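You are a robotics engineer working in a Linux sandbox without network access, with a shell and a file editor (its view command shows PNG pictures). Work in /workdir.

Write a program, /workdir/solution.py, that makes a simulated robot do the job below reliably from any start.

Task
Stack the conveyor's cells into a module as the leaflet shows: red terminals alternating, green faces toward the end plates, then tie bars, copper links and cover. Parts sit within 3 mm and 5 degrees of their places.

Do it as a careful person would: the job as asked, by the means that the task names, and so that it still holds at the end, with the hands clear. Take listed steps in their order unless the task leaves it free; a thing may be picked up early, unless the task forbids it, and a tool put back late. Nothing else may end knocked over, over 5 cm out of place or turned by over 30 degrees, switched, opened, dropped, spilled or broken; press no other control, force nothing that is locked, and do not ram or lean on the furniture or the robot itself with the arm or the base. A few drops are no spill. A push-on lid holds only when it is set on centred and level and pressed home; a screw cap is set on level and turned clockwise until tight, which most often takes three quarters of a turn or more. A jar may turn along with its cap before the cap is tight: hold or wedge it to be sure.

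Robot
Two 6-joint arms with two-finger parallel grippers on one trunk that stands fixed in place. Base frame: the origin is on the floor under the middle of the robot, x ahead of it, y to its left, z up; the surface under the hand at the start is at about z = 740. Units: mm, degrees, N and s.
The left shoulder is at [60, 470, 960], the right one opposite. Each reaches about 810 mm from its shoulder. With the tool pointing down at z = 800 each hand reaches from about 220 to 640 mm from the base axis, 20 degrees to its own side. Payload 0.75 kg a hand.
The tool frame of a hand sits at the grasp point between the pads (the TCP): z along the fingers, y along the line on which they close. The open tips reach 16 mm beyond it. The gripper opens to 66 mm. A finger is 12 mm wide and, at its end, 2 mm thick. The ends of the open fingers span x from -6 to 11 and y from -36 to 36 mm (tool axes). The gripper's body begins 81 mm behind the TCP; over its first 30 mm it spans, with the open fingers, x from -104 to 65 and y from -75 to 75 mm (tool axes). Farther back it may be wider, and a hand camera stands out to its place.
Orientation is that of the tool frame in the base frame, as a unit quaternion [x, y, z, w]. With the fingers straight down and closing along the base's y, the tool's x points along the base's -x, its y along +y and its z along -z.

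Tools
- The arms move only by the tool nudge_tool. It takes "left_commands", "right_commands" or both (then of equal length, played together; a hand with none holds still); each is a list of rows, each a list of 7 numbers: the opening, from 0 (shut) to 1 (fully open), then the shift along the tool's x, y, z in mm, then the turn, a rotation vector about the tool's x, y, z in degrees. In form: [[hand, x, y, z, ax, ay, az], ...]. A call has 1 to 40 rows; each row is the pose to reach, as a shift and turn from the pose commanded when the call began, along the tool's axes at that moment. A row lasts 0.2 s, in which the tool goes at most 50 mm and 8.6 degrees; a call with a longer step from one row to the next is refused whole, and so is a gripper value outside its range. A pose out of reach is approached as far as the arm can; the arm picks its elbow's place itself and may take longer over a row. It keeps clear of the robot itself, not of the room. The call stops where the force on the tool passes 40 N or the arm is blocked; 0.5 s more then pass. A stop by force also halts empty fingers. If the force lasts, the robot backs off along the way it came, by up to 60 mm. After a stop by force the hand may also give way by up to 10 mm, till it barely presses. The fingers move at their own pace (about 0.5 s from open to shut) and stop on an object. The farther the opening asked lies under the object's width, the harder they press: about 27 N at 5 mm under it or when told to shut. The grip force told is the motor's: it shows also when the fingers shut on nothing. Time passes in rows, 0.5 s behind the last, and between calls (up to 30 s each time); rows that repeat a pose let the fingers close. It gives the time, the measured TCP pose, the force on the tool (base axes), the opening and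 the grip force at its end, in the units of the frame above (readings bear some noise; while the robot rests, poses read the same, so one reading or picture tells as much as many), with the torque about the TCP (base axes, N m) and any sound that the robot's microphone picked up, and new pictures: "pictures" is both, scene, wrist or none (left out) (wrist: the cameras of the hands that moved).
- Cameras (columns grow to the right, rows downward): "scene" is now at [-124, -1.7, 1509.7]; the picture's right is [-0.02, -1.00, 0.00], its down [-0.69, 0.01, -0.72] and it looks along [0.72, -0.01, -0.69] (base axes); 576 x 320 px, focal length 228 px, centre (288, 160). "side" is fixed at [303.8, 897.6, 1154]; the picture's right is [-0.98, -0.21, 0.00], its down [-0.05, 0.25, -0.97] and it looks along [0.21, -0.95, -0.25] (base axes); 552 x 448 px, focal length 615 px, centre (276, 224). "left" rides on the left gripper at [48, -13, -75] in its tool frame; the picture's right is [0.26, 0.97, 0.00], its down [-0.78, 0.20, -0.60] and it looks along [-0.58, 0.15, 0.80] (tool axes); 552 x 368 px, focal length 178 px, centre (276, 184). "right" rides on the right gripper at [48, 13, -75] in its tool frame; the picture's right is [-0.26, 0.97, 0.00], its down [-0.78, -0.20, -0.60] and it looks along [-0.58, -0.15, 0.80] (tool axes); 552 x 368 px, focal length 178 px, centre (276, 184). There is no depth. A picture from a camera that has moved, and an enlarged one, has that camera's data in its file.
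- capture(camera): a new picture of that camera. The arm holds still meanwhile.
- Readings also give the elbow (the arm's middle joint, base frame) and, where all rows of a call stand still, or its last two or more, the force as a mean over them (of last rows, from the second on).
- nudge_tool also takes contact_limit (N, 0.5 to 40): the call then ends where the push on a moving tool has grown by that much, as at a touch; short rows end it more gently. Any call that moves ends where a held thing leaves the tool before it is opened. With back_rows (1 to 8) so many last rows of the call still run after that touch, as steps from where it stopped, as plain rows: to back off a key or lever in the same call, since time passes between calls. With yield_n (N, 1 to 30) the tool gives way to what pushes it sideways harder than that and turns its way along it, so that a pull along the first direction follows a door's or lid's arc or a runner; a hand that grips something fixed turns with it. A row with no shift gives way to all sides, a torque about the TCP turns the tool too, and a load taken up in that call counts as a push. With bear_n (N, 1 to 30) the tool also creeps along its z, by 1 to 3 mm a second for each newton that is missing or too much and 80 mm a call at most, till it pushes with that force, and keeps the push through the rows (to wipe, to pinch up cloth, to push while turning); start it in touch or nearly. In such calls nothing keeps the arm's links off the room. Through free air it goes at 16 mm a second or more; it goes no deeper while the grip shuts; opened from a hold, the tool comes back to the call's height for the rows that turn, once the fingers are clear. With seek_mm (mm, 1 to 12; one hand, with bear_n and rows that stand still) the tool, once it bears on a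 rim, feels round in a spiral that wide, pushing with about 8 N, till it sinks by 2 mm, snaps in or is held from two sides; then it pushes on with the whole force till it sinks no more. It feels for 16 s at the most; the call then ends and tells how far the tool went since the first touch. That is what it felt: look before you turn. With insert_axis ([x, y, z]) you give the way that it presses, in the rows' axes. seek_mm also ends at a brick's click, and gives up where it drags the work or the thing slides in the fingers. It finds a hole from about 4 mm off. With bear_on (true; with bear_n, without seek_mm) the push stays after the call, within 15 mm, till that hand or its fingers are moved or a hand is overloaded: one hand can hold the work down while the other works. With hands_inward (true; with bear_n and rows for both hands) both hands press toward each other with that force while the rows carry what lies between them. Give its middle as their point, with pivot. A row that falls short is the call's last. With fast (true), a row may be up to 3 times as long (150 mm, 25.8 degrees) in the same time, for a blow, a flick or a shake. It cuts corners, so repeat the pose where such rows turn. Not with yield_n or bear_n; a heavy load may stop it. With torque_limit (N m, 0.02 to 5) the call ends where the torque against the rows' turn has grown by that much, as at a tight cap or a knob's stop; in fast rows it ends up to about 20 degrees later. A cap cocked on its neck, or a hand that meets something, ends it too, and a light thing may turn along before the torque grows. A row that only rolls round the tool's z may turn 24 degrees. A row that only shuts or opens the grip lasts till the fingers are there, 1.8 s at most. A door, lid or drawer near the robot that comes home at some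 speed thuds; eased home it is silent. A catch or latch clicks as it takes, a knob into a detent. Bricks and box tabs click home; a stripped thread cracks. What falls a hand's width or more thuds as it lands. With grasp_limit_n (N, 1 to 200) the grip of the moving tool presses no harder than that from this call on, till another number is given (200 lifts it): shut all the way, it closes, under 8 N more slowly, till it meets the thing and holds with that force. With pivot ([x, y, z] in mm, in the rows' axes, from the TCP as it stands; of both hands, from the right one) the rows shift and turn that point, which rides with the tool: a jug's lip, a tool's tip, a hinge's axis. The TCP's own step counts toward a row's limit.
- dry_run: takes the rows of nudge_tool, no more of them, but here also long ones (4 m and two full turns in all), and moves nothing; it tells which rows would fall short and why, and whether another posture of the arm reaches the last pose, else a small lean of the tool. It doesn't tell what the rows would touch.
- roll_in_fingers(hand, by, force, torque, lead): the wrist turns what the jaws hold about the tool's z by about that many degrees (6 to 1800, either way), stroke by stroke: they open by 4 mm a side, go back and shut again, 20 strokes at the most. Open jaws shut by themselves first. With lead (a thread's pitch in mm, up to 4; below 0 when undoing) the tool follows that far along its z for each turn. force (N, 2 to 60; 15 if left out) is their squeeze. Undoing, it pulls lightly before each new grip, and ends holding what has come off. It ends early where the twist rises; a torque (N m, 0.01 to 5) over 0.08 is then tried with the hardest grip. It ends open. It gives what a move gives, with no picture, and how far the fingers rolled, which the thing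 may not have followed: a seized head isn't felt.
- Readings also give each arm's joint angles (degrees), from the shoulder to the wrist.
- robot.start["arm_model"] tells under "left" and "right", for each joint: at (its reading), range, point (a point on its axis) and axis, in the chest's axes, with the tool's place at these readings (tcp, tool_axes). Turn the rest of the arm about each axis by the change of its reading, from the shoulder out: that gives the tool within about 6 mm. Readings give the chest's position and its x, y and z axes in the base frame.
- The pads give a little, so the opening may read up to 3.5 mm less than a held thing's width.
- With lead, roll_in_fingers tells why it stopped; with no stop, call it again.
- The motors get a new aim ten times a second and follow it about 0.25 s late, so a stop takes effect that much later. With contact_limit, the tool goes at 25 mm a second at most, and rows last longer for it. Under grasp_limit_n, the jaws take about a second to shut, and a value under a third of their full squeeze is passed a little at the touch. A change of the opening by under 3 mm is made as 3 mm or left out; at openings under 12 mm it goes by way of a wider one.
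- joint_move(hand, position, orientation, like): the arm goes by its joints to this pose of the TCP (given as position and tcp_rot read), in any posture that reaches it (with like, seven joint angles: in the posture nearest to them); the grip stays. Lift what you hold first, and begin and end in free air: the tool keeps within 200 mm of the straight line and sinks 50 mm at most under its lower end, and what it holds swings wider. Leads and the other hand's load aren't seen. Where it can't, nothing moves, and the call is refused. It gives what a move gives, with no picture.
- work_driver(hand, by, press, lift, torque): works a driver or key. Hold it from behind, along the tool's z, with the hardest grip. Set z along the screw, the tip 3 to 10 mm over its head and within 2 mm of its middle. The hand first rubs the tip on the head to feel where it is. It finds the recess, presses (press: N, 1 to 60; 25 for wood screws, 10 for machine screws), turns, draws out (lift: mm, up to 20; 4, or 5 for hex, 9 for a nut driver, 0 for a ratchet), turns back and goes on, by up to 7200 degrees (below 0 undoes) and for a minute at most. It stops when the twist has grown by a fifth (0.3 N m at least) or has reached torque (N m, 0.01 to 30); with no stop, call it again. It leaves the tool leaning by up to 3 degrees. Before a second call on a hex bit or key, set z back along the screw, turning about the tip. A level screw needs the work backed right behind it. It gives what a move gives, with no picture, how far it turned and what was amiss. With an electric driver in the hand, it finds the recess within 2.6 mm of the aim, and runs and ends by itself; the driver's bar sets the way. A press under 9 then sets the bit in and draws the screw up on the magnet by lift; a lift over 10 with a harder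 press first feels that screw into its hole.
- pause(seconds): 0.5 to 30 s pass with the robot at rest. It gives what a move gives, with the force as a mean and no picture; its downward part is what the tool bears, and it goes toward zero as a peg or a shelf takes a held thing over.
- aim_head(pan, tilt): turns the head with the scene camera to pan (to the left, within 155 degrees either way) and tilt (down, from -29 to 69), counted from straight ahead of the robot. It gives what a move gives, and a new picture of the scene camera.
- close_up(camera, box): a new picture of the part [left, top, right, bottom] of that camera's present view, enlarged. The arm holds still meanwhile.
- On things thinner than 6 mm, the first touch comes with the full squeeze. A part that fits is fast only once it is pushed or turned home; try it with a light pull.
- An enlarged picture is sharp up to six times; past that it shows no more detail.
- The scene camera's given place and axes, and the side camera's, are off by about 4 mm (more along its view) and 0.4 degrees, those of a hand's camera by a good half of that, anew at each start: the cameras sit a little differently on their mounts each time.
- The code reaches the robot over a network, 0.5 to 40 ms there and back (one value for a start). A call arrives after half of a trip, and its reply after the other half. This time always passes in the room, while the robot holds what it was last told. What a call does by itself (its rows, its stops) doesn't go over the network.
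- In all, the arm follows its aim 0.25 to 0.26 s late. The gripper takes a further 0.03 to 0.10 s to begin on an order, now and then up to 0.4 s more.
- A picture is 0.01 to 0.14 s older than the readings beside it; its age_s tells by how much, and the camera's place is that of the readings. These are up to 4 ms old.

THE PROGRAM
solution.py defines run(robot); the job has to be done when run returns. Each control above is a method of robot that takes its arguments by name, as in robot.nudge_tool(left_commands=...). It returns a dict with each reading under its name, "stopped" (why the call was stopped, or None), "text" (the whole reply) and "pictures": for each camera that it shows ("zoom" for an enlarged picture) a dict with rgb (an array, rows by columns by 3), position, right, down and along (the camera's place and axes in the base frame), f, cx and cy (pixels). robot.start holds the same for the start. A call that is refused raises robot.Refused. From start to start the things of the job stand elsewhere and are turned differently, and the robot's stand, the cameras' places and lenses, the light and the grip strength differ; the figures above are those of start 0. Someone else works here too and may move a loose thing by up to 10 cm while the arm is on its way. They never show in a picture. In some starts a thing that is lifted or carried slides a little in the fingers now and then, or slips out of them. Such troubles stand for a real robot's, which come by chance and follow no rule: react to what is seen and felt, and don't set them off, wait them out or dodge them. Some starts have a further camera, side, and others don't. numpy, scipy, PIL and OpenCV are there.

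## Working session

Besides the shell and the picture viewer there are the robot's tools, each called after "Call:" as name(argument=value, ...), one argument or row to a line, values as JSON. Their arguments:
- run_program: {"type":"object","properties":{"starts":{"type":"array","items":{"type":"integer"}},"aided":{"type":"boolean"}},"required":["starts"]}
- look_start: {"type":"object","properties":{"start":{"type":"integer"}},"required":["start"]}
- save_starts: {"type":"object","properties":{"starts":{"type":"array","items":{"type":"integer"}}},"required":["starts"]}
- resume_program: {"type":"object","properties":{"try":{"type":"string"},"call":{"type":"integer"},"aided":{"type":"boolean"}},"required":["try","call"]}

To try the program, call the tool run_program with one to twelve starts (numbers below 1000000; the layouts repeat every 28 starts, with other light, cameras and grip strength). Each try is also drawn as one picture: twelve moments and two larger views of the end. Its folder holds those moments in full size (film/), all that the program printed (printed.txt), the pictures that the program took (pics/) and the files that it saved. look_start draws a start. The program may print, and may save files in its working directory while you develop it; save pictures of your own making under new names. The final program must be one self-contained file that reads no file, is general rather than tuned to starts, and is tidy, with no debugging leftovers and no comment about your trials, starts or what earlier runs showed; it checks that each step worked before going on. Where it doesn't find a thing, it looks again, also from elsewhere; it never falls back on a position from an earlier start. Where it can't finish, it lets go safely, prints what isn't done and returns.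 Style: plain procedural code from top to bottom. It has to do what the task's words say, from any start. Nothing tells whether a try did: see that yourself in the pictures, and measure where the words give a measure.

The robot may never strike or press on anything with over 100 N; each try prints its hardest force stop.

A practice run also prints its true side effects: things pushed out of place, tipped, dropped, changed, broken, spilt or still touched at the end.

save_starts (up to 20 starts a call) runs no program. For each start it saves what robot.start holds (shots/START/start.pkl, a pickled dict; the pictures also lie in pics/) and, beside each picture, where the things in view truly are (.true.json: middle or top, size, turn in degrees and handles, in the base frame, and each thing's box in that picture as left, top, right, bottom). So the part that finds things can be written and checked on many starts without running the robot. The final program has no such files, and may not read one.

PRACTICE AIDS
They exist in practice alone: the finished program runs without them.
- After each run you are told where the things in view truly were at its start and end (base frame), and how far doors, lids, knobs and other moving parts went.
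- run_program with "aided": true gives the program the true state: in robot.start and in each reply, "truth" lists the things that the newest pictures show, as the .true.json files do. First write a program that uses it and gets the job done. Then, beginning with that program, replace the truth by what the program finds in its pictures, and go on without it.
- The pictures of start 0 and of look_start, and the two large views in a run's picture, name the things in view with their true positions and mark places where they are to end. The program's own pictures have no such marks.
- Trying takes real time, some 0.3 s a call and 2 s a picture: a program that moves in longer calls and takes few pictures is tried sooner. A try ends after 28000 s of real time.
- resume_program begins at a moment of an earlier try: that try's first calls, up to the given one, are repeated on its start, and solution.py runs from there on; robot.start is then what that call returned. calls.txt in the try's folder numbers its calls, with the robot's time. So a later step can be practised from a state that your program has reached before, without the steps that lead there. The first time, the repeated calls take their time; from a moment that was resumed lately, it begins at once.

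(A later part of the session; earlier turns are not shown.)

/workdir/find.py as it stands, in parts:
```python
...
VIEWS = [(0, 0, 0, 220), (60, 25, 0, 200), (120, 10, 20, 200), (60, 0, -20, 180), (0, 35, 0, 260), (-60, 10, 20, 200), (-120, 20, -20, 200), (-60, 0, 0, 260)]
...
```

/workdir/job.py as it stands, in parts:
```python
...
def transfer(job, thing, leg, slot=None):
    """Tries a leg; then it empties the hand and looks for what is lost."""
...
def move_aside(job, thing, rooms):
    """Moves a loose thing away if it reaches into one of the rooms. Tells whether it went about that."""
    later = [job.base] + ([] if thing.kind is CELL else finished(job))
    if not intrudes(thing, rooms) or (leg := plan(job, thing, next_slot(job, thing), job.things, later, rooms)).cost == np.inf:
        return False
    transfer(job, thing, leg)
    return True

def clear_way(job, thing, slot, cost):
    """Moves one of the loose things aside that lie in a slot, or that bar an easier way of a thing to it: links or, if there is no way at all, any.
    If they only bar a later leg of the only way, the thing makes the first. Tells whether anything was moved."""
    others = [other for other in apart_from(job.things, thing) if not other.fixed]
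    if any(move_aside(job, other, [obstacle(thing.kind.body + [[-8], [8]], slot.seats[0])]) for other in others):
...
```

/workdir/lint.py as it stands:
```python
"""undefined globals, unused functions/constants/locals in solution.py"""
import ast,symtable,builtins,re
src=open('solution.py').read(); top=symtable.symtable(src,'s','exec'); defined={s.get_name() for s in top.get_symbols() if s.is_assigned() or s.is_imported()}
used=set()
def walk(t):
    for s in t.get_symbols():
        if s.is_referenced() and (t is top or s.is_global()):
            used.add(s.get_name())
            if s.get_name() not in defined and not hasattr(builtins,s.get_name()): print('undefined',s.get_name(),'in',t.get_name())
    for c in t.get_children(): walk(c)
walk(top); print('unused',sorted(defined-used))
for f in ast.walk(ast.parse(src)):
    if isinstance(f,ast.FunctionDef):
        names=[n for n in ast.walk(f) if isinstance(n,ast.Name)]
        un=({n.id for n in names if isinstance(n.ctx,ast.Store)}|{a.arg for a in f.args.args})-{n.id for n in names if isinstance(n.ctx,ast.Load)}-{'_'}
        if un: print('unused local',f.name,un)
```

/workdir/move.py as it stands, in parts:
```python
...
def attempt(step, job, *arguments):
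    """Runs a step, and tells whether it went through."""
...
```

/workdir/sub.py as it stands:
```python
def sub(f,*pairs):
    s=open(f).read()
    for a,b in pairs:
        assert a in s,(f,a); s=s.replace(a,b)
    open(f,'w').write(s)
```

```bash
cd /workdir && for s in 112 141 118 115; do echo "=== $s"; sed -n '/TOPPLE/,$p' runs/050_start$s/out.txt | grep -v "trace\|travel\|hunt\|routes\|  left\|  right\|held 0\|sight\|STATE\|LOST\|gap\|swung\|watch" | cut -c1-150 | head -50; done
```

```text
=== 112
TOPPLE 2.682178739800411 15.635142493911783 1.3994431410914672 -22
FOUND cell [397.82 117.2  810.96] 90 [-14.11   1.44  -8.04   0.98 -89.75   0.67]
== flat0 call 102 t 160 wall 257 cpu 39 {'joint_move': 8, 'aim_head': 2, 'close_up': 44, 'nudge_tool': 160}
PLAN RISE l c10 h-66 slip -30 cell [397.82 117.2  810.96]
  sink 9 4.5
  steady [405.36 116.95 789.13] [-0.02  0.02] 0.03113212998997654 [-22.97  -2.91   8.87   1.45  -0.97  18.01] 6.4
FOUND cell [398.5  121.78 789.99] 0 [-6.85  4.82  0.86  1.27 -1.18  0.17]
TOPPLE 2.682178739800411 -0.275264776612119 -2.733061726345565 -22
FOUND cell [399.16 116.07 810.67] 90 [  3.14   0.31  -8.33  -3.13 -90.42   2.22]
== flat1 call 139 t 252 wall 385 cpu 71 {'joint_move': 8, 'aim_head': 2, 'close_up': 56, 'nudge_tool': 243}
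PLAN RISE l c10 h-66 slip -30 cell [399.16 116.07 810.67]
  sink 9 -0.0
  steady [404.11 117.62 797.43] [-0.01  0.09] 0.010527186433384014 [-0.06 -0.01 -1.23 -0.06 -5.33  0.04] 6.4
  sink 9 5.9
  steady [419.29 119.23 797.32] [ 0.02 -0.13] 0.2080748510272182 [ 0.12  0.01 -1.74  1.57  7.38  0.15] 6.4
  sink 9 1.4
  steady [422.35 120.66 794.92] [-0.02 -0.03] 0.2412417774604772 [ 0.    0.    3.08  1.71  1.62 -0.02] 6.4
FOUND cell [431.66 126.73 790.5 ] 0 [ 9.31  6.07 -4.42  1.7   1.63  0.76]
== end call 168 t 318 wall 487 cpu 86 {'joint_move': 9, 'aim_head': 2, 'close_up': 63, 'nudge_tool': 323}
=== 141
TOPPLE 2.682178739800411 18.901742948132593 0.2651637773806712 -22
FOUND cell [404.32 157.79 811.29] 91 [-14.91   1.27  -7.71  -0.67 -91.27   0.17]
== flat0 call 83 t 170 wall 272 cpu 53 {'joint_move': 7, 'aim_head': 2, 'close_up': 34, 'nudge_tool': 170}
PLAN RISE l c10 h-44 slip -30 cell [404.32 157.79 811.29]
  sink 9 0.3
  steady [406.38 160.82 798.46] [0.  0.1] 0.0038259342415569034 [-0.07  0.   -1.37 -0.02 -5.95 -0.02] 6.8
  sink 9 0.1
  steady [406.46 161.59 796.73] [-0.   -0.02] 0.02270499119480377 [-20.46  -2.4    1.27  -0.13   1.19  16.  ] 6.8
  sink 9 7.3
  steady [401.1  159.95 794.79] [-0.   -0.25] -0.0667606738512253 [ 0.41  0.01 -3.27 -0.95 14.25 -0.07] 6.8
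  sink 9 0.8
  steady [396.45 163.27 789.26] [-0.    0.03] -0.01707660237478132 [-17.86  -2.5    8.74   0.28  -1.44  14.  ] 6.8
FOUND cell [403.07 163.03 790.12] 0 [ 6.62 -0.23  0.86  0.09 -1.45 -0.3 ]
TOPPLE 2.682178739800411 14.630485719853848 1.4777640568215276 -22
FOUND cell [401.35 158.5  810.7 ] 90 [-13.62   1.98  -8.3    1.92 -90.3    1.18]
== flat1 call 134 t 286 wall 444 cpu 87 {'joint_move': 9, 'aim_head': 2, 'close_up': 47, 'nudge_tool': 295}
PLAN RISE l c10 h-44 slip -30 cell [401.35 158.5  810.7 ]
  sink 9 0.1
  steady [404.55 160.91 798.38] [-0.   0.1] -0.021878598341172586 [-0.07 -0.   -1.35  0.13 -5.86  0.  ] 6.8
  sink 9 0.2
  steady [408.4  161.91 797.03] [ 0.   -0.05] 0.016614801890944553 [-20.44  -2.53   0.97  -0.43   3.09  16.  ] 6.8
  sink 9 0.2
  steady [394.17 154.41 794.59] [ 0.01 -0.23] -0.1528710451659538 [ 0.33  0.09 -3.   -2.   12.92  0.15] 6.5
  sink 9 4.0
  steady [397.28 161.88 796.61] [-0.06  0.05] -0.05843061380057822 [-15.26  -2.51   1.39   3.73  -2.2   12.07] 7.0
  sink 9 6.5
  steady [395.31 161.92 793.23] [-0.06 -0.18] -0.11709769884331682 [ 0.24 -0.11 -2.41 -1.23 10.42 -0.6 ] 7.5
FOUND cell [402.76 168.02 790.06] 0 [ 4.34  8.13 -4.34  3.87  0.65 -6.39]
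  sink 7.9 5.7
  set [-0.14  1.37 -0.78  0.42  0.33 -0.06]
== end call 193 t 416 wall 638 cpu 107 {'joint_move': 9, 'aim_head': 2, 'close_up': 61, 'nudge_tool': 454}
=== 118
TOPPLE 2.682178739800411 12.760974266792473 -1.1537989485679514 -22
FOUND cell [405.35 214.75 810.59] 90 [-12.2   -0.12  -8.41  -1.88 -89.74   0.03]
== flat0 call 86 t 152 wall 231 cpu 36 {'joint_move': 8, 'aim_head': 2, 'close_up': 34, 'nudge_tool': 146}
PLAN RISE l c10 h-65 slip -30 cell [405.35 214.75 810.59]
  sink 9 5.1
  steady [407.29 219.35 791.53] [0.02 0.14] -0.0005291262092732448 [-20.4   -2.88   6.47  -0.16  -8.37  15.88] 6.6
FOUND cell [409.54 220.1  790.15] 0 [ 2.25  0.75 -1.38 -1.3  -8.24  0.18]
TOPPLE 2.682178739800411 6.974235869553937 0.6539158003231975 -22
FOUND cell [405.65 214.52 810.7 ] 90 [ -6.12  -0.35  -8.3    0.75 -89.53  -0.21]
== flat1 call 125 t 244 wall 357 cpu 66 {'joint_move': 8, 'aim_head': 2, 'close_up': 47, 'nudge_tool': 229}
PLAN RISE l c10 h-65 slip -30 cell [405.65 214.52 810.7 ]
  sink 9 0.7
  steady [413.43 215.25 794.01] [-0.02  0.02] 0.029734405095388078 [-22.96  -2.94   3.99   1.08  -0.75  18.01] 6.6
  sink 9 5.8
  steady [397.74 211.36 787.53] [-0.07 -0.17] -0.06667134424447299 [ 0.    0.   10.47  3.22 10.18 -0.34] 6.6
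FOUND cell [408.34 222.91 790.07] 0 [10.6  11.55  2.54  3.42 10.11 -2.66]
== end call 154 t 307 wall 456 cpu 80 {'joint_move': 10, 'aim_head': 2, 'close_up': 55, 'nudge_tool': 305}
=== 115
TOPPLE 2.682178739800411 1.6069436841942895 1.017239854788146 -22
FOUND cell [406.72  65.4  790.21] 0 [  1.29  -3.61 -28.79   0.     0.    -1.39]
== flat0 call 114 t 180 wall 273 cpu 42 {'joint_move': 7, 'aim_head': 2, 'close_up': 41, 'nudge_tool': 175}
TOPPLE 2.682178739800411 17.166724887247785 -2.5585816805878485 -22
FOUND cell [406.86  67.76 811.29] 90 [-14.14  -1.26  -7.71  -4.41 -89.99   0.3 ]
== flat1 call 134 t 226 wall 331 cpu 57 {'joint_move': 7, 'aim_head': 2, 'close_up': 46, 'nudge_tool': 213}
PLAN RISE l c11 h-67 slip -30 cell [406.86  67.76 811.29]
  sink 9 0.3
  steady [411.52  70.14 799.7 ] [0.   0.13] 0.03018524591897218 [-0.12  0.01 -1.76 -0.23 -7.63 -0.01] 6.5
  sink 9 4.8
  steady [424.58  70.08 798.9 ] [ 0.03 -0.07] 0.21191220216303971 [ 0.    0.   -0.9  -0.69  4.32  0.06] 6.7
FOUND cell [434.18  73.02 790.57] 0 [ 9.6   2.94 -8.33 -0.71  4.32  0.48]
== end call 160 t 287 wall 423 cpu 73 {'joint_move': 8, 'aim_head': 2, 'close_up': 52, 'nudge_tool': 282}
```

```bash
cd /workdir && PYTHONPATH=. python3 - <<'E'
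from sub import sub
sub('job.py',("""            transfer(job, thing, leg)
            return True
    return False

def fill""","""            transfer(job, thing, leg)
            if not job.lost:
                attempt(review, job, thing, VIEWS[0])
            return True
    return False

def fill"""))
E
mkdir -p bak14 && cp vis.py models.py arm.py see.py move.py plan.py hand.py find.py job.py bak14/ && cat simall.sh && cat build.py && (timeout 200 ./simall.sh "1" "3 12 20 8" >/dev/null 2>&1; tail -12 tmp/sAll.txt | cut -c1-200)
```

```text
#!/bin/sh
# simall.sh "seeds" "starts"
A=""; B=""; n=0
for seed in $1; do for s in ${2:-0 1 4 5 6 7 8 9 10 11 12 13 14 15 16 17 18 19 21 22 23 24 25 26}; do n=$((n+1)); if [ $((n%2)) = 0 ]; then A="$A $s:$seed"; else B="$B $s:$seed"; fi; done; done
python3 sim.py $A > tmp/sA.txt 2>&1 & python3 sim.py $B > tmp/sB.txt 2>&1; wait
cat tmp/sA.txt tmp/sB.txt | sort -t' ' -k2 -V > tmp/sAll.txt
"""build.py [-final] [-resume runs/NNN_startS label] files...  -> solution.py"""
import sys,re,pickle,base64,zlib
args=sys.argv[1:]; final='-final' in args; args=[a for a in args if a!='-final']; state=''
if '-resume' in args:
    i=args.index('-resume'); run,label=args[i+1:i+3]; del args[i:i+3]
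    marks=pickle.load(open(run+'/marks.pkl','rb')); calls,blob=marks[label]
    state='RESUME=(%d,%r)\n'%(calls,base64.b64encode(zlib.compress(blob))); print('resume at call',calls)
out=[]
for f in args:
    lines=[l for l in open(f) if not re.match(r'from (vis|arm|models|body|see|move|plan|task|hand|find|job) import',l)]
    out.append(''.join(l for l in lines if not(final and '#dbg' in l)))
if not final: out.append((state or 'RESUME=None\n')+open('harness.py').read())
open('solution.py','w').write('\n'.join(out))
    s,seed=(arg+':0').split(':')[:2]; job=state(s,np.random.default_rng(int(seed)*100+int(s)))
    s,seed=(arg+':0').split(':')[:2]; job=state(s,np.random.default_rng(int(seed)*100+int(s)))
        ~~~~~~^^^^^^^^^^^^^^^^^^^^^^^^^^^^^^^^^^^^^^^^^^^^^^^^^^^^^^^^^^^^^^^^^^^^^^^^^^^^^^^^^^^^^^^^^^^^^^^
        ~~~~~~^^^^^^^^^^^^^^^^^^^^^^^^^^^^^^^^^^^^^^^^^^^^^^^^^^^^^^^^^^^^^^^^^^^^^^^^^^^^^^^^^^^^^^^^^^^^^^^
                                          ~~~~~^^^^^^^^^^^^^^^^^^^^^^^^^^^^^^^^^^^^^^^^^^^^^^^
                                          ~~~~~^^^^^^^^^^^^^^^^^^^^^^^^^^^^^^^^^^^^^^^^^^^^^^^
                                                                                  ~~~~^^^^^^^^^^^^^^^^^^^^^
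                                                                                  ~~~~^^^^^^^^^^^^^^^^^^^^^
Traceback (most recent call last):
Traceback (most recent call last):
FileNotFoundError: [Errno 2] No such file or directory: 'runs/009_start3/marks.pkl'
FileNotFoundError: [Errno 2] No such file or directory: 'runs/016_start12/marks.pkl'
```

```bash
cd /workdir && ./mk -final && python3 lint.py; wc solution.py; grep -n "dbg\|LOG\|keep(\|mark(\|LAST\|desc(\|truth\|open(\|pickle\|print(" solution.py | cut -c1-180; awk '{ if (length($0)>160) c++ } END {print c" lines over 160"}' solution.py; sed -n 1,330p solution.py
```

```text
unused ['run']
unused local sight_module {'information'}
unused local inspect {'information'}
  1907  15014 110696 solution.py
565:        print(f'{step.__name__}: {mishap}')
1901:        print('Not done: nothing was stacked.')
1904:        print('Not done, as these parts are missing:', ', '.join(slot.kind.name for slot in job.slots[len(job.stack):]))
7 lines over 160
from functools import cache
from itertools import product
from types import SimpleNamespace

import cv2
import numpy as np
from scipy.optimize import least_squares
from scipy.spatial.transform import Rotation

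X, Y, Z = np.eye(3)

def turn(vector):
    """Rotation matrix of a rotation vector in degrees."""
    return Rotation.from_rotvec(np.asarray(vector, float), degrees=True).as_matrix()

def rotvec(matrix):
    return Rotation.from_matrix(matrix).as_rotvec(degrees=True)

def pose(position=(0, 0, 0), rotation=np.eye(3)):
    T = np.zeros(np.broadcast_shapes(np.shape(position)[:-1], np.shape(rotation)[:-2]) + (4, 4))
    T[..., :3, :3], T[..., :3, 3], T[..., 3, 3] = rotation, position, 1
    return T

def lifted(T, rise):
    return pose(np.multiply.outer(rise, Z)) @ T

def inv(T):
    return pose(-T[:3, :3].T @ T[:3, 3], T[:3, :3].T)

def apply(T, points):
    return np.asarray(points, float) @ T[:3, :3].T + T[:3, 3]

def moved(T, step):
    """T shifted by step[:3] and turned about its own origin by step[3:], both in base axes."""
    return pose(T[:3, 3] + step[:3], turn(step[3:]) @ T[:3, :3])

def difference(A, B):
    """The step that moves B to A."""
    return np.r_[A[:3, 3] - B[:3, 3], rotvec(A[:3, :3] @ B[:3, :3].T)]

def lever(arm):
    """Maps a step about one point to the same step about the point that lies `arm` from it."""
    A = np.eye(6)
    A[:3, 3:] = np.cross(np.eye(3), arm).T * np.pi / 180
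    return A

def unit(v):
    v = np.asarray(v, float)
    return v / np.maximum(np.linalg.norm(v, axis=-1, keepdims=True), 1e-9)

def project(pic, points):
    local = apply(inv(pic['pose']), points)
    return pic['centre'] + pic['f'] * local[..., :2] / np.maximum(local[..., 2:], 1e-3)

def rays(pic, pixels):
    flat = (np.asarray(pixels, float) - pic['centre']) / pic['f']
    return np.concatenate([flat, np.ones(flat.shape[:-1] + (1,))], -1) @ pic['pose'][:3, :3].T

def on_level(pic, pixels, z):
    d, eye = rays(pic, pixels), pic['pose'][:3, 3]
    return eye + d * ((z - eye[2]) / d[..., 2:])

def as_picture(p):
    axes = np.stack([p['right'], p['down'], p['along']], 1)
    u, _, v = np.linalg.svd(axes)
    return {'rgb': p['rgb'], 'f': p['f'], 'centre': np.array([p['cx'], p['cy']]) - 0.5, 'pose': pose(p['position'], u @ v),
            'smooth': cv2.GaussianBlur(p['rgb'].astype(np.float32), (0, 0), 0.8)}

# Edge samples are rows of: point, tangent, outward direction, the normals of the two faces, colour step, weight.
ANY = (0, 0, 0)

def line(a, b, out, normal1, normal2, colour, spacing, weight=1.0, margin=1.0):
    a, b = np.array(a, float), np.array(b, float)
    length = np.linalg.norm(b - a)
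    count = max(int(round((length - 2 * margin) / spacing)), 1)
    at = margin + (np.arange(count) + 0.5) / count * (length - 2 * margin)
    rest = np.r_[unit(b - a), unit(out), normal1, normal2, unit(colour), weight]
    return np.c_[a + at[:, None] * unit(b - a), np.tile(rest, (count, 1))]

def box(lo, hi, colour, spacing, bevel=0.0, weight=1.0, foot=False):
    """The edges of a box; those round its foot only if asked for."""
    ends, rows = np.array([lo, hi], float), []
    for k in range(3):
        i, j = (k + 1) % 3, (k + 2) % 3
        for si in (0, 1):
            for sj in (0, 1):
                n1, n2 = np.eye(3)[i] * (2 * si - 1), np.eye(3)[j] * (2 * sj - 1)
                if foot or min(n1[2], n2[2]) >= 0:
                    a = np.zeros(3)
                    a[i], a[j], a[k] = ends[si, i], ends[sj, j], ends[0, k]
                    a -= 0.3 * bevel * (n1 + n2)
                    rows.append(line(a, a + np.eye(3)[k] * (ends[1, k] - ends[0, k]), n1 + n2, n1, n2, colour, spacing, weight, 1 + bevel))
    return np.vstack(rows)

def patch(corners, normal, colour, spacing, weight=1.0):
    """The outline of a flat convex patch of colour."""
    corners, rows = np.array(corners, float), []
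    for a, b in zip(corners, np.roll(corners, -1, 0)):
        out = np.cross(b - a, normal)
        rows.append(line(a, b, out * np.sign(out @ (a - corners.mean(0))), normal, normal, colour, spacing, weight))
    return np.vstack(rows)

def rectangle(x0, x1, y0, y1, z, colour, spacing, weight=1.0):
    return patch([(x0, y0, z), (x1, y0, z), (x1, y1, z), (x0, y1, z)], Z, colour, spacing, weight)

def ring(centre, radius, colour, count=16, weight=1.0, normal=Z, across=X):
    a = np.arange(count)[:, None] * 2 * np.pi / count
    out = np.cos(a) * across + np.sin(a) * np.cross(normal, across)
    return np.c_[centre + radius * out, np.cross(normal, out), out, np.tile(np.r_[normal, normal, unit(colour), weight], (count, 1))]

def hole(centre, radius, depth, colour, count=16, weight=1.0):
    """The outline of what is seen through an upright hole: parts of its upper and lower rims."""
    rows = []
    for z, up in ((0, Z), (-depth, -Z)):
        rim = ring(np.array(centre, float) + z * Z, radius, colour, count, weight)
        rim[:, 6:9] *= -1
        rim[:, 9:12], rim[:, 12:15] = up, rim[:, 6:9]
        rows.append(rim)
    return np.vstack(rows)

def rod(base, radius, height, colour, spacing, axis=Z, across=X, weight=1.0, sides=12):
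    """The flanks of a round rod."""
    rows, step = [], 2 * np.pi / sides
    radial = lambda a: np.cos(a) * across + np.sin(a) * np.cross(axis, across)
    for a in np.arange(sides) * step:
        start = np.array(base, float) + radius * radial(a)
        rows.append(line(start, start + height * axis, radial(a), radial(a - step / 2), radial(a + step / 2), colour, spacing, weight))
    return np.vstack(rows)

def placed(edges, T):
    out = edges.copy()
    out[:, :15] = (edges[:, :15].reshape(-1, 3) @ T[:3, :3].T).reshape(-1, 15)
    out[:, :3] += T[:3, 3]
    return out

def hidden(eye, points, solids):
    """Which points lie behind one of the solids, each a pose with an array of boxes."""
    blocked = np.zeros(len(points), bool)
    for T, boxes in solids:
        start = apply(inv(T), eye)
        way = apply(inv(T), points) - start
        way[np.abs(way) < 1e-9] = 1e-9
        t = (np.asarray(boxes, float)[None] - start) / way[:, None, None]
        enter, leave = t.min(2).max(2), t.max(2).min(2)
        blocked |= ((enter < leave) & (enter < 1) & (leave > 0)).any(1)
    return blocked

def visible_edges(pic, edges, T, solids):
    """Picks the edge samples in view; gives their rows, pixels, outward normals and sensitivity to a step of T."""
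    e, eye = placed(edges, T), pic['pose'][:3, 3]
    view = unit(eye - e[:, :3])
    face1, face2 = (view * e[:, 9:12]).sum(1), (view * e[:, 12:15]).sum(1)
    flat = (e[:, 9:12] * e[:, 12:15]).sum(1) > 0.999
    keep = np.where(flat, face1 > 0.2, (face1 * face2 < 0) & (np.maximum(face1, face2) > 0.08)) & (np.abs((view * e[:, 3:6]).sum(1)) < 0.96)
    uv, size = project(pic, e[:, :3]), np.array(pic['rgb'].shape[1::-1])
    keep &= (uv > 3).all(1) & (uv < size - 4).all(1) & (-view @ pic['pose'][:3, 2] > 0.1)
    index = np.flatnonzero(keep)
    if 'mask' in pic:
        index = index[~pic['mask'][uv[index, 1].astype(int), uv[index, 0].astype(int)]]
    index = index[~hidden(eye, e[index, :3] + 0.9 * e[index, 6:9] + 0.6 * view[index], solids)]
    e, uv = e[index], uv[index]
    along = unit(project(pic, e[:, :3] + 0.1 * e[:, 3:6]) - uv)
    normal = along[:, ::-1] * [1, -1]
    normal *= np.sign((normal * (project(pic, e[:, :3] + 0.1 * e[:, 6:9]) - uv)).sum(1))[:, None]
    local = apply(inv(pic['pose']), e[:, :3])
    slope = np.c_[normal, -(normal * local[:, :2]).sum(1) / local[:, 2]] * (pic['f'] / local[:, 2:]) @ pic['pose'][:3, :3].T
    return index, uv, normal, np.c_[slope, np.cross(e[:, :3] - T[:3, 3], slope) * np.pi / 180]

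def edge_strength(pic, uv, normal, colour, reach):
    """How well the colour step of each sample shows at each pixel of its normal, from 0 to 1."""
    offsets = np.arange(-reach - 1, reach + 2)[None, :, None]
    def profile(side):
        at = (uv[:, None] + offsets * normal[:, None] + side * (normal[:, ::-1] * [1, -1])[:, None]).astype(np.float32)
        return cv2.remap(pic['smooth'], at[..., 0], at[..., 1], cv2.INTER_LINEAR, borderMode=cv2.BORDER_REPLICATE)
    left, right = profile(-1), profile(1)
    both = left + right
    step, cross = (both[:, :-2] - both[:, 2:]) / 4, (left - right)[:, 1:-1] / 2
    signed = colour.any(1)[:, None]
    value = np.where(signed, np.einsum('nsc,nc->ns', step, colour), np.linalg.norm(step, axis=2))
    value = np.maximum(value - 0.4 * np.where(signed, np.abs(np.einsum('nsc,nc->ns', cross, colour)), np.linalg.norm(cross, axis=2)), 0)
    return value / (value + 6)

def find_edges(pics, edges, T, solids, reach):
    found = []
    for pic in pics:
        index, uv, normal, J = visible_edges(pic, edges, T, solids)
        if len(index):
            found.append((J, edges[index, 18], edge_strength(pic, uv, normal, edges[index, 15:18], reach)))
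    return [np.concatenate(column) for column in zip(*found)] if found else None

def peaks(strength):
    """Strength at the local maxima, 0 elsewhere, and their places to a fraction of a pixel."""
    a, b, c = strength[:, :-2], strength[:, 1:-1], strength[:, 2:]
    top = (b > a) & (b >= c) & (b > 0.2)
    place = np.arange(b.shape[1]) - b.shape[1] // 2 + np.where(top, 0.5 * (a - c) / np.minimum(a - 2 * b + c, -1e-6), 0)
    return np.where(top, b, 0), place

def settle(J, weight, height, place, step, pull, precision, widths):
    """Robust least squares of a step against the nearest strong edges. Gives step, score and information."""
    rows = np.arange(len(J))
    for width in widths:
        miss = place - (J @ step)[:, None]
        merit = height ** 2 * np.exp(-0.5 * (miss / width) ** 2)
        best = merit.argmax(1)
        w = weight * merit[rows, best] / max(width, 1.0) ** 2
        information = (J.T * w) @ J
        step = np.linalg.solve(information + precision, (J.T * w) @ place[rows, best] + precision @ pull)
    near = np.exp(-0.5 * (miss[rows, best] / 1.5) ** 2)
    return step, (weight * height[rows, best] * near).sum(), information, (weight * near * (height[rows, best] > 0)).sum() / (weight.sum() + 5)

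def fit(pics, model, guess, spread, others=()):
    """Fits a model's pose to the edges in the pictures, near a guess with the covariance `spread`.
    Gives the pose, the share of its edges that were found (less where few are in view), and the information that the pictures held."""
    edges, boxes = model.edges, model.boxes
    precision, T = np.linalg.inv(spread), guess
    root = np.linalg.cholesky(spread)
    draws = np.random.default_rng(0).normal(size=(1500, 6)) @ root.T
    for scale in (1.0, 0.3, 0, 0):
        solids = [(T, boxes), *others]
        found = find_edges(pics, edges, T, solids, 6)
        if found is None:
            return guess, 0.0, np.zeros((6, 6))
        J, weight, strength = found
        pull, starts, blur = difference(guess, T), [np.zeros(6)], 1.5
        sway = scale * np.median(np.linalg.norm(J @ root, axis=1))
        if sway > 1.2:
            reach = int(min(3.5 * sway + 6, 120))
            J, weight, strength = find_edges(pics, edges, T, solids, reach)
            blur = max(1.5, sway / 4)
            some = np.arange(0, len(J), len(J) // 400 + 1)
            wide = cv2.dilate(strength[some], np.ones((1, 2 * int(blur / 2) + 1)))
            wide = cv2.GaussianBlur(wide, (0, 1), blur)
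            at = np.clip(np.rint(J[some] @ (scale * draws.T)).astype(int) + reach, 0, 2 * reach)
            score = weight[some] @ np.take_along_axis(wide, at, 1)
            starts += list(scale * draws[np.argsort(-score)[:6]])
        height, place = peaks(strength)
        widths = np.r_[np.geomspace(1.5 * blur, 1.2, 6), 1.0, 1.0]
        results = [settle(J, weight, height, place, s, pull, precision, widths) for s in starts]
        step, _, information, share = max(results, key=lambda r: r[1] - 0.5 * (r[0] - pull) @ precision @ (r[0] - pull))
        T = moved(T, step)
    return T, share, information

def spread(shift, tilt, yaw=None):
    return np.diag(np.r_[np.broadcast_to(shift, 3), tilt, tilt, tilt if yaw is None else yaw] ** 2.0)

DARK, LIGHT, RED, BLUE = (-1, -1, -1), (1, 1, 1), (1, -0.7, -0.7), (-1, -0.1, 0.6)
TEAL, GREEN, COPPER, GOLDEN, ORANGE = (-1, 0.65, 0.3), (-1, 0.3, -0.7), (1, 0, -1), (0.3, 1, -1), (1, -0.1, -1)
COLOURS = ['red', 'copper', 'teal', 'dark', 'grey', 'olive', 'blue', 'dim']
TABLE, BELT, FLOOR, RAILS, POSTS, DECK, PITCH, PLATE_Y = 740.0, 790.0, 24.0, 13.2, 39.4, 92.5, 26.87, 117.2

def span(sign, a, b):
    return min(sign * a, sign * b), max(sign * a, sign * b)

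def base_model():
    """The fixture; its origin lies on the table under the middle of the module."""
    boxes = [((-100.8, -148.6, 0), (100.8, 179.2, 15.6)), ((-74.3, -144.6, 15.6), (74.3, 174.6, FLOOR))]
    edges = [box(*boxes[0], ANY, 8, 1, 0.3, True), box(*boxes[1], TEAL, 5, foot=True)]
    for s in (-1, 1):
        x0, x1 = span(s, 74, 83.4)
        for y0, y1 in ((-PLATE_Y + 13.3, PLATE_Y - 13.3), (PLATE_Y + 13.3, 173)):
            boxes.append(((x0, y0, 15.6), (x1, y1, 37.2)))
            edges.append(box(*boxes[-1], GREEN, 5, 1))
        x0, x1 = span(s, 75.4, 97)
        for y in (-PLATE_Y, PLATE_Y):
            boxes.append(((x0, y - 13.3, 15.6), (x1, y + 13.3, 63.4)))
            edges += [box(*boxes[-1], DARK, 2.5, 1.5), rectangle(*span(s, 75.4, 87.5), y - 4.1, y + 4.1, 63.4, DARK, 2.5)]
    for k in range(8):
        corners = [(-83.5, (k - 3.5) * PITCH + y, z) for y, z in ((-8.6, 19.8), (8.6, 19.8), (8.6, 36.5), (-8.6, 36.5))]
        edges.append(patch(corners, -X, (0.3, -1, -0.1) if k % 2 else (1, -0.6, -0.2), 3, 0.6 if k % 2 else 1))
    return np.vstack(edges), np.array(boxes)

def cell_model():
    """Origin under the middle, x toward the red terminal; a green face is on the side of +y."""
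    boxes = [((-73.8, -13.25, 0), (73.8, 13.25, 91.2))]
    edges = [box(*boxes[0], BLUE, 5, 0.3, 0.7, foot=True),
             rectangle(14.35, 32.1, -8.65, 8.65, 91.2, (1, 1, 0.3), 2.5), rectangle(-11.65, 11.65, -7, 7, 91.2, (-1, 0, 0.5), 2.5)]
    for s in (-1, 1):
        x0, x1 = span(s, 39.6, 72.25)
        boxes += [((x0, -12.15, 91.2), (x1, 12.15, 93.5)), ((56 * s - 9.15, -8.8, 93.5), (56 * s + 9.15, 8.8, 95.35)),
                  ((56 * s - 2.9, -2.9, 95.35), (56 * s + 2.9, 2.9, 103.5))]
        edges += [box(*boxes[-3], RED if s > 0 else DARK, 2.5, 0.5, foot=True),
                  box(*boxes[-2], (-0.2, 1, 1) if s > 0 else LIGHT, 2.5, 0.3, foot=True),
                  line((-39, 12.05 * s, 91.2), (39, 12.05 * s, 91.2), s * Y, Z, Z, (1, 0.4, 0.3), 2.5)]
    return np.vstack(edges), np.array(boxes)

def plate_model():
    """Origin under the middle, x along it."""
    boxes = [((-74, -9, 0), (74, 9, DECK)), ((74, -3, 0), (85.7, 3, 60)), ((-85.7, -3, 0), (-74, 3, 60)), ((-11, -4, DECK), (11, 4, 124.6))]
    edges = [box(*boxes[0], ANY, 5, 0.3, 0.7, True), box(*boxes[1], ANY, 4, 1, 0.7, True), box(*boxes[2], ANY, 4, 1, 0.7, True), box(*boxes[3], ANY, 2.5, 2, 0.7)]
    for s in (-1, 1):
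        boxes.append(((26 * s - 2.6, -2.6, DECK), (26 * s + 2.6, 2.6, 108.5)))
        edges += [rod((26 * s, 0, DECK), 3, 14, ANY, 3, weight=0.5), ring(np.array((0, 4 * s, 112.5)), 3.2, DARK, 12, normal=s * Y),
                  rectangle(36.75 * s, 53.45 * s, -6.3, 6.3, DECK, DARK, 2), rectangle(55.7 * s, 70.4 * s, -6.3, 6.3, DECK, DARK, 2),
                  line((-74, 9 * s, DECK), (74, 9 * s, DECK), s * Y, Z, Z, ANY, 5, 0.7)]
    return np.vstack(edges), np.array(boxes)

def bar_model():
    boxes = [((-128, -7.8, 0), (128, 7.8, 10))]
    edges = [box(*boxes[0], DARK, 3, foot=True)] + [ring(np.array((s * 117.2, 0, 10)), 4, ANY, weight=0.5) for s in (-1, 1)]
    return np.vstack(edges), np.array(boxes)

def link_model(colour):
    sheet = box((-24.5, -10, 0), (24.5, 10, 1.6), colour, 1.5, 0.3, foot=True)
    edges = [sheet[np.abs(sheet[:, 0]) > 5]]
    for s in (-1, 1):
        arch = ring(np.array((0, 10 * s, 5.4)), 5, colour, 24, normal=s * Y)
        arch = arch[arch[:, 2] > 5.5]
        arch[:, 12:15], arch[:, 6:9] = arch[:, 6:9], unit(arch[:, 6:9] + s * Y)
        edges += [hole((13.45 * s, 0, 1.6), 4.5, 1.6, colour, 24), arch]
    return np.vstack(edges), np.array([((-4.8, -10, 0), (4.8, 10, 8)), ((-3, -10, 0), (3, 10, 10))])

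def cover_model():
    boxes = [((-40.4, -9.2, 21.1), (40.4, 9.2, 39.5))]
    edges = [box(*boxes[0], ORANGE, 3, 2, foot=True), box((-133.9, -76.2, 20), (133.9, 76.2, 21.1), ORANGE, 5, foot=True),
             rectangle(-130.3, 130.3, -72.6, 72.6, 21.1, (-1, 0.1, 1), 5)]
    for s in (-1, 1):
        for u in (-1, 1):
            (x0, x1), (y0, y1) = span(s, 110.9, 124.5), span(u, 40.4, 76.3)
            boxes.append(((x0, y0, 0), (x1, y1, 18.5)))
            edges.append(box(*boxes[-1], ORANGE, 3, 0.5, 0.7, True))
    return np.vstack(edges), np.array(boxes)

def marks(colour, weight, xs, ys, zs):
    """Points of a part that show a colour, or with a negative weight must not show it."""
    points = list(product(xs, ys, zs))
    return [(*point, COLOURS.index(colour), weight / len(points)) for point in points]

def kind(name, model, share, yaws, skin, *groups, glass=()):
    """A kind of part. A true fit finds at least `share` of its edges; a search starts from the first of its marks.
    Its `boxes` hide what lies behind them, the first in the colours of its `skin`; its `body` also has what can be seen through."""
```

```bash
cd /workdir && cat arm.py see.py | cut -c1-220; ls runs/050_start112 runs/042_start160; cat sm.sh; awk 'length($0)>160 {print FILENAME": "FNR": "length($0)}' solution.py; grep -n "runs/" sim.py | cut -c1-300
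```

```text
from vis import *
SIDE = {'left': -1, 'right': 1}
LINKS = np.array([(0, 0, 0), (60, 0, 300), (0, 0, 300), (0, 0, 0), (0, 0, 0), (0, 0, 200)], float)
DOWN = turn(180 * Y)

def shoulder(hand):
    return np.array([60, -470 * SIDE[hand], 960.0])

def chain(hand, q):
    """Tool poses at the joint angles q."""
    T = pose(shoulder(hand))
    for axis, angle, link in zip((SIDE[hand] * Z, Y, Y, SIDE[hand] * Z, Y, SIDE[hand] * Z), np.transpose(q), LINKS):
        T = T @ pose(rotation=turn(np.multiply.outer(angle, axis))) @ pose(link)
    return T

def joints(hand, T):
    """Joint angles for tool poses, with the elbow up."""
    x, y, z = (T[..., :3, 3] - 200 * T[..., :3, 2] - shoulder(hand)).T
    upper, slant = np.hypot(60, 300), np.arctan2(60, 300)
    bend = np.arccos(np.clip((x * x + y * y + z * z - upper ** 2 - 300 ** 2) / (600 * upper), -1, 1))
    swing = np.arctan2(y, x)
    lift = np.arctan2(np.hypot(x, y), z) - np.arctan2(300 * np.sin(bend), upper + 300 * np.cos(bend))
    N = turn(np.multiply.outer(-np.degrees(lift + bend), Y)) @ turn(np.multiply.outer(-np.degrees(swing), Z)) @ T[..., :3, :3]
    wrist = np.arctan2(N[..., 1, 2], N[..., 0, 2]), np.arccos(np.clip(N[..., 2, 2], -1, 1)), np.arctan2(N[..., 2, 1], -N[..., 2, 0])
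    return np.degrees([swing, lift - slant, bend + slant, *wrist]).T * [SIDE[hand], 1, 1, SIDE[hand], 1, SIDE[hand]]

def finger(side, gap):
    """Corners of a finger's cross-sections in the tool frame, from the tip up."""
    return np.array([[(u * width, side * (gap / 2 + y), 16 - up) for u in (-1, 1) for y in (inner, outer)]
                     for up, width, inner, outer in ((0, 6.4, 0, 2.4), (30, 17, 2, 16.5), (52, 25, 4, 24.5), (68, 30, 5, 27), (78, 21, 6, 27))])

@cache
def finger_points(gap):
    """Points on both fingers, densest at the tips."""
    points = []
    for side in (-1, 1):
        corners = finger(side, gap).reshape(5, 12)
        for up in (0, 3, 6, 10, 14, 19, 24, 30, 37, 44, 52, 60, 68, 78):
            a, b, c, d = np.reshape([np.interp(up, (0, 30, 52, 68, 78), column) for column in corners.T], (4, 3))
            points += [np.linspace(a, c, 4 + up // 15), np.linspace(b, d, 4 + up // 15), [(a + b) / 2, (c + d) / 2]]
    return np.vstack(points)

def shell(boxes, spacing):
    """Points on the faces of boxes."""
    points = []
    for lo, hi in np.array(boxes, float):
        grid = np.array(list(product(*(np.linspace(a, b, int((b - a) / spacing) + 2) for a, b in zip(lo, hi)))))
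        points.append(grid[((grid == lo) | (grid == hi)).any(1)])
    return np.vstack(points)

HAND_BOXES = np.array([((-22, -75, -100), (22, 75, -72)), ((22, -30, -95), (65, 30, -70)), ((-120, -24, -135), (-45, 24, -89)),
                       ((-45, -35, -170), (35, 35, -100)), ((-45, -45, -245), (45, 45, -170))], float)
HAND_POINTS = shell(HAND_BOXES, 20)
ROBOT_DECK = ((0, -600, 0), (185, 600, 850))
from models import *

def colour_maps(pic):
    """How well each pixel shows each of COLOURS, with the table taken as white."""
    if 'maps' not in pic:
        some = pic['smooth'][::4, ::4].reshape(-1, 3)
        some = some[(np.ptp(some, axis=1) < 0.3 * some.max(1)) & (some.max(1) > 60)]
        white = np.median(some[some.sum(1) >= np.median(some.sum(1))], 0) if len(some) > 50 else np.full(3, 180.0)
        r, g, b = np.moveaxis(pic['smooth'] / white, 2, 0)
        top = np.maximum.reduce([r, g, b]) + 0.05

        def above(value, level, soft=0.1):
            return np.clip((value - level) / soft + 0.5, 0, 1)
        warm, pale = (g - b) / top, 1 - above((top - 0.05 - np.minimum.reduce([r, g, b])) / top, 0.3)
        pic['maps'] = np.stack([above((r - g) / top, 0.3) * (1 - above(warm, 0.12)),
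                                above((r - b) / top, 0.24) * above(warm, 0.06, 0.06) * above((r - g) / top, 0.08),
                                above((g - r) / top, 0.3) * above(b / g.clip(0.1), 0.75) * above(warm, -0.03),
                                1 - above(top, 0.36, 0.12), above(top, 0.33) * (1 - above(top, 0.72, 0.2)) * pale,
                                above(warm, 0.08) * above(r / g.clip(0.1), 0.65), above((b - r) / top, 0.3) * above(-warm, 0.05), 1 - above(top, 0.84, 0.12)], 2)
        if 'mask' in pic:
            pic['maps'][pic['mask']] = 0
    return pic['maps']

def colour_at(pics, points, colour, outside=0):
    """The strength of a colour at points in space, by the picture that shows it best."""
    best = outside
    for pic in pics:
        maps, uv = colour_maps(pic), np.rint(project(pic, points)).astype(int)
        inside = ((uv >= 0) & (uv < maps.shape[1::-1])).all(-1)
        best = np.maximum(best, np.where(inside, maps[uv[..., 1] * inside, uv[..., 0] * inside, colour], outside))
    return best

def doubt(pic, T):
    """Covariance of where a thing at T appears, from that of the camera's pose."""
    A = lever(T[:3, 3] - pic['pose'][:3, 3])
    return A @ pic['doubt'] @ A.T

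def candidates(pics, kind, level, area, count, others):
    """Upright poses on a level, within an area (lowest and highest corner), at which the kind's marks show best."""
    anchor, seeds = kind.marks[0, :3], []
    for pic in pics:
        rows, columns = np.nonzero(colour_maps(pic)[..., int(kind.marks[0, 3])] > 0.5)
        pixels = np.c_[columns, rows]
        seeds.append(on_level(pic, pixels[rays(pic, pixels)[:, 2] < -0.2], level + anchor[2]))
    seeds = np.vstack(seeds)
    seeds = seeds[((seeds[:, :2] > area[0]) & (seeds[:, :2] < area[1])).all(1)]
    seeds = seeds[np.unique(np.rint(seeds[:, :2] / 4) @ [1, 1000], return_index=True)[1]]
    seeds = seeds[~hidden(pics[0]['pose'][:3, 3], seeds, [(T, boxes + [[-2], [2]]) for T, boxes in others])]
    found = []
    for yaw in kind.yaws:
        R = turn(yaw * Z)
        score = colour_at(pics, seeds[:, None] + (kind.marks[:, :3] - anchor) @ R.T, kind.marks[:, 3].astype(int)) @ kind.marks[:, 4]
        found.append(np.c_[score, seeds - R @ anchor, np.full(len(seeds), yaw)][score > 0.35])
    found, best = np.vstack(found), []
    while len(found) and len(best) < count:
        top = found[found[:, 0].argmax()]
        best.append((top[0], pose(top[1:4], turn(top[4] * Z))))
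        found = found[(np.linalg.norm(found[:, 1:3] - top[1:3], axis=1) > 14) | (np.abs(np.sin(np.radians(found[:, 4] - top[4]))) > 0.4)]
    return best

def part(kind, T, merit=0):
    return SimpleNamespace(kind=kind, pose=T, merit=merit, fixed=False, olive=0, green=False, stops=[], failures=[])

def upright(T, level):
    return pose(np.r_[T[:2, 3], level], turn(np.degrees(np.arctan2(T[1, 0], T[0, 0])) * Z))

def lean_of(T):
    return np.degrees(np.arccos(min(T[2, 2], 1)))

def tipped(kind, T, angle):
    """A pose tipped by an angle over one of the long edges of the foot."""
    edge = np.multiply.outer(np.copysign(kind.boxes[0, 1, 1], -angle), Y)
    return T @ pose(edge, turn(np.multiply.outer(angle, X))) @ pose(-edge)

def solids(things):
    return [(thing.pose, thing.kind.boxes) for thing in things]

def apart_from(things, *left_out):
    return [thing for thing in things if not any(thing is other for other in left_out)]

def same(kind, A, B):
    """Whether two poses of a kind overlap too much to be two things."""
    return (np.abs(apply(inv(A), B[:3, 3])[:2]) < np.maximum(kind.edges[:, :2].max(0) * [1.2, 1.5], 14)).all()

def detect(pics, kind, level, area, count, known=()):
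    """Up to `count` new things of a kind that the pictures show, the surest first."""
    results, others = [], solids(known)
    for score, guess in candidates(pics, kind, level, area, 2 * count + 4, others):
        if any(thing.kind is kind and same(kind, thing.pose, guess) for thing in known):
            continue
        T, share, _ = fit(pics, looks(kind, guess), guess, doubt(pics[0], guess) + spread((4, 4, 0.5), 0.1, 1.5 * (kind.yaws[1] - kind.yaws[0]) ** 0.7), others)
        if share > kind.share:
            results.append(part(kind, upright(T, level), score * share))
    things = []
    for thing in sorted(results, key=lambda thing: -thing.merit):
        if thing.merit > 0.9 * kind.share and not any(same(kind, other.pose, thing.pose) for other in things):
            things.append(thing)
    return things[:count]

def unexplained(pic, kind, others):
    """A picture with one map: 1 where it shows the skin of a kind, -1 where it doesn't, and 0 where other solids stand."""
    value = 2 * colour_maps(pic)[..., kind.skin].max(2) - 1
    for T, boxes in others:
        for box in boxes:
            cv2.fillConvexPoly(value, cv2.convexHull(project(pic, apply(T, list(product(*box.T)))).clip(-9000, 9000).astype(np.int32)), 0)
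    return {**pic, 'maps': value[..., None]}

def coverage(pics, kind, poses):
    """For each pose, the sum of such maps over the faces in view of a kind's first box, counted in its largest faces."""
    (lo, hi), total = kind.boxes[0], 0
    for axis, side in product(range(3), (0, 1)):
        if (axis, side) != (2, 1) or not kind.hinges:
            points = np.array(list(product(*(np.linspace(a, b, 13)[1::2] if k != axis else [(a, b)[side]] for k, (a, b) in enumerate(zip(lo, hi))))))
            points = (poses[:, :3] @ np.c_[points, np.ones(36)].T).transpose(0, 2, 1)
            facing = np.maximum((unit(pics[0]['pose'][:3, 3] - points[:, 0]) * poses[:, :3, axis]).sum(1) * (2 * side - 1), 0)
            values = np.array([colour_at([pic], points, 0, -2) for pic in pics]).max(0)
            total += facing * np.where(values > -2, values, 0).mean(1) * (hi - lo).min() / (hi - lo)[axis]
    return total

def marking(pics, kind, poses):
    """For each pose, how well the pictures show the marks of a kind on its top, as far as that faces the camera."""
    marks = kind.marks[kind.marks[:, 2] > kind.boxes[0, 1, 2] - 1]
    points = (poses[:, :3] @ np.c_[marks[:, :3], np.ones(len(marks))].T).transpose(0, 2, 1)
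    facing = (unit(pics[0]['pose'][:3, 3] - poses[:, :3, 3]) * poses[:, :3, 2]).sum(1)
    return (colour_at(pics, points, marks[:, 3].astype(int)) @ marks[:, 4]) * (facing > 0.15)
runs/042_start160:
calls.txt
film
film.png
log.pkl
marks.pkl
out.txt
pics
printed.txt
solution.py

runs/050_start112:
calls.txt
film
film.png
log.pkl
marks.pkl
out.txt
pics
printed.txt
solution.py
#!/bin/sh
# sm.sh run start : condensed log
grep -E '^==|PLAN|RESULT|STOP|>>|LOST|FOUND|FAILED|not seen|Error|Not done|carry:|TUCK|NO PLAN|^[a-z_]+: ' runs/$1_start$2/out.txt | sed -E 's/ \{.*//; s/ wall.*//; s/  +/ /g; s/travel (left|right).*TUCK/TUCK/' | cut -c1-110 | awk '/^==/{printf "\n%s %s:", $2, $4; next} /^PLAN/{sub(/PLAN/,""); sub(/ (cell|end plate|tie bar|copper link|cover) \[.*/,""); printf "%s;", $0; next} /RESULT/{sub(/.*RESULT [a-z ]*/,""); printf " R %s;", $0; next} />>/{n++; if(n<4||!/out of reach/) printf "\n   %s\n", $0; next} {printf " {%s}", $0}' | cut -c1-${3:-700}
echo
solution.py: 289: 162
solution.py: 436: 161
solution.py: 839: 166
solution.py: 859: 161
solution.py: 872: 170
solution.py: 994: 167
solution.py: 1712: 166
12:    run=sorted(r for r in glob.glob('runs/0*_start%s'%s) if 'seen' in pickle.load(open(r+'/marks.pkl','rb')))[-1]
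```

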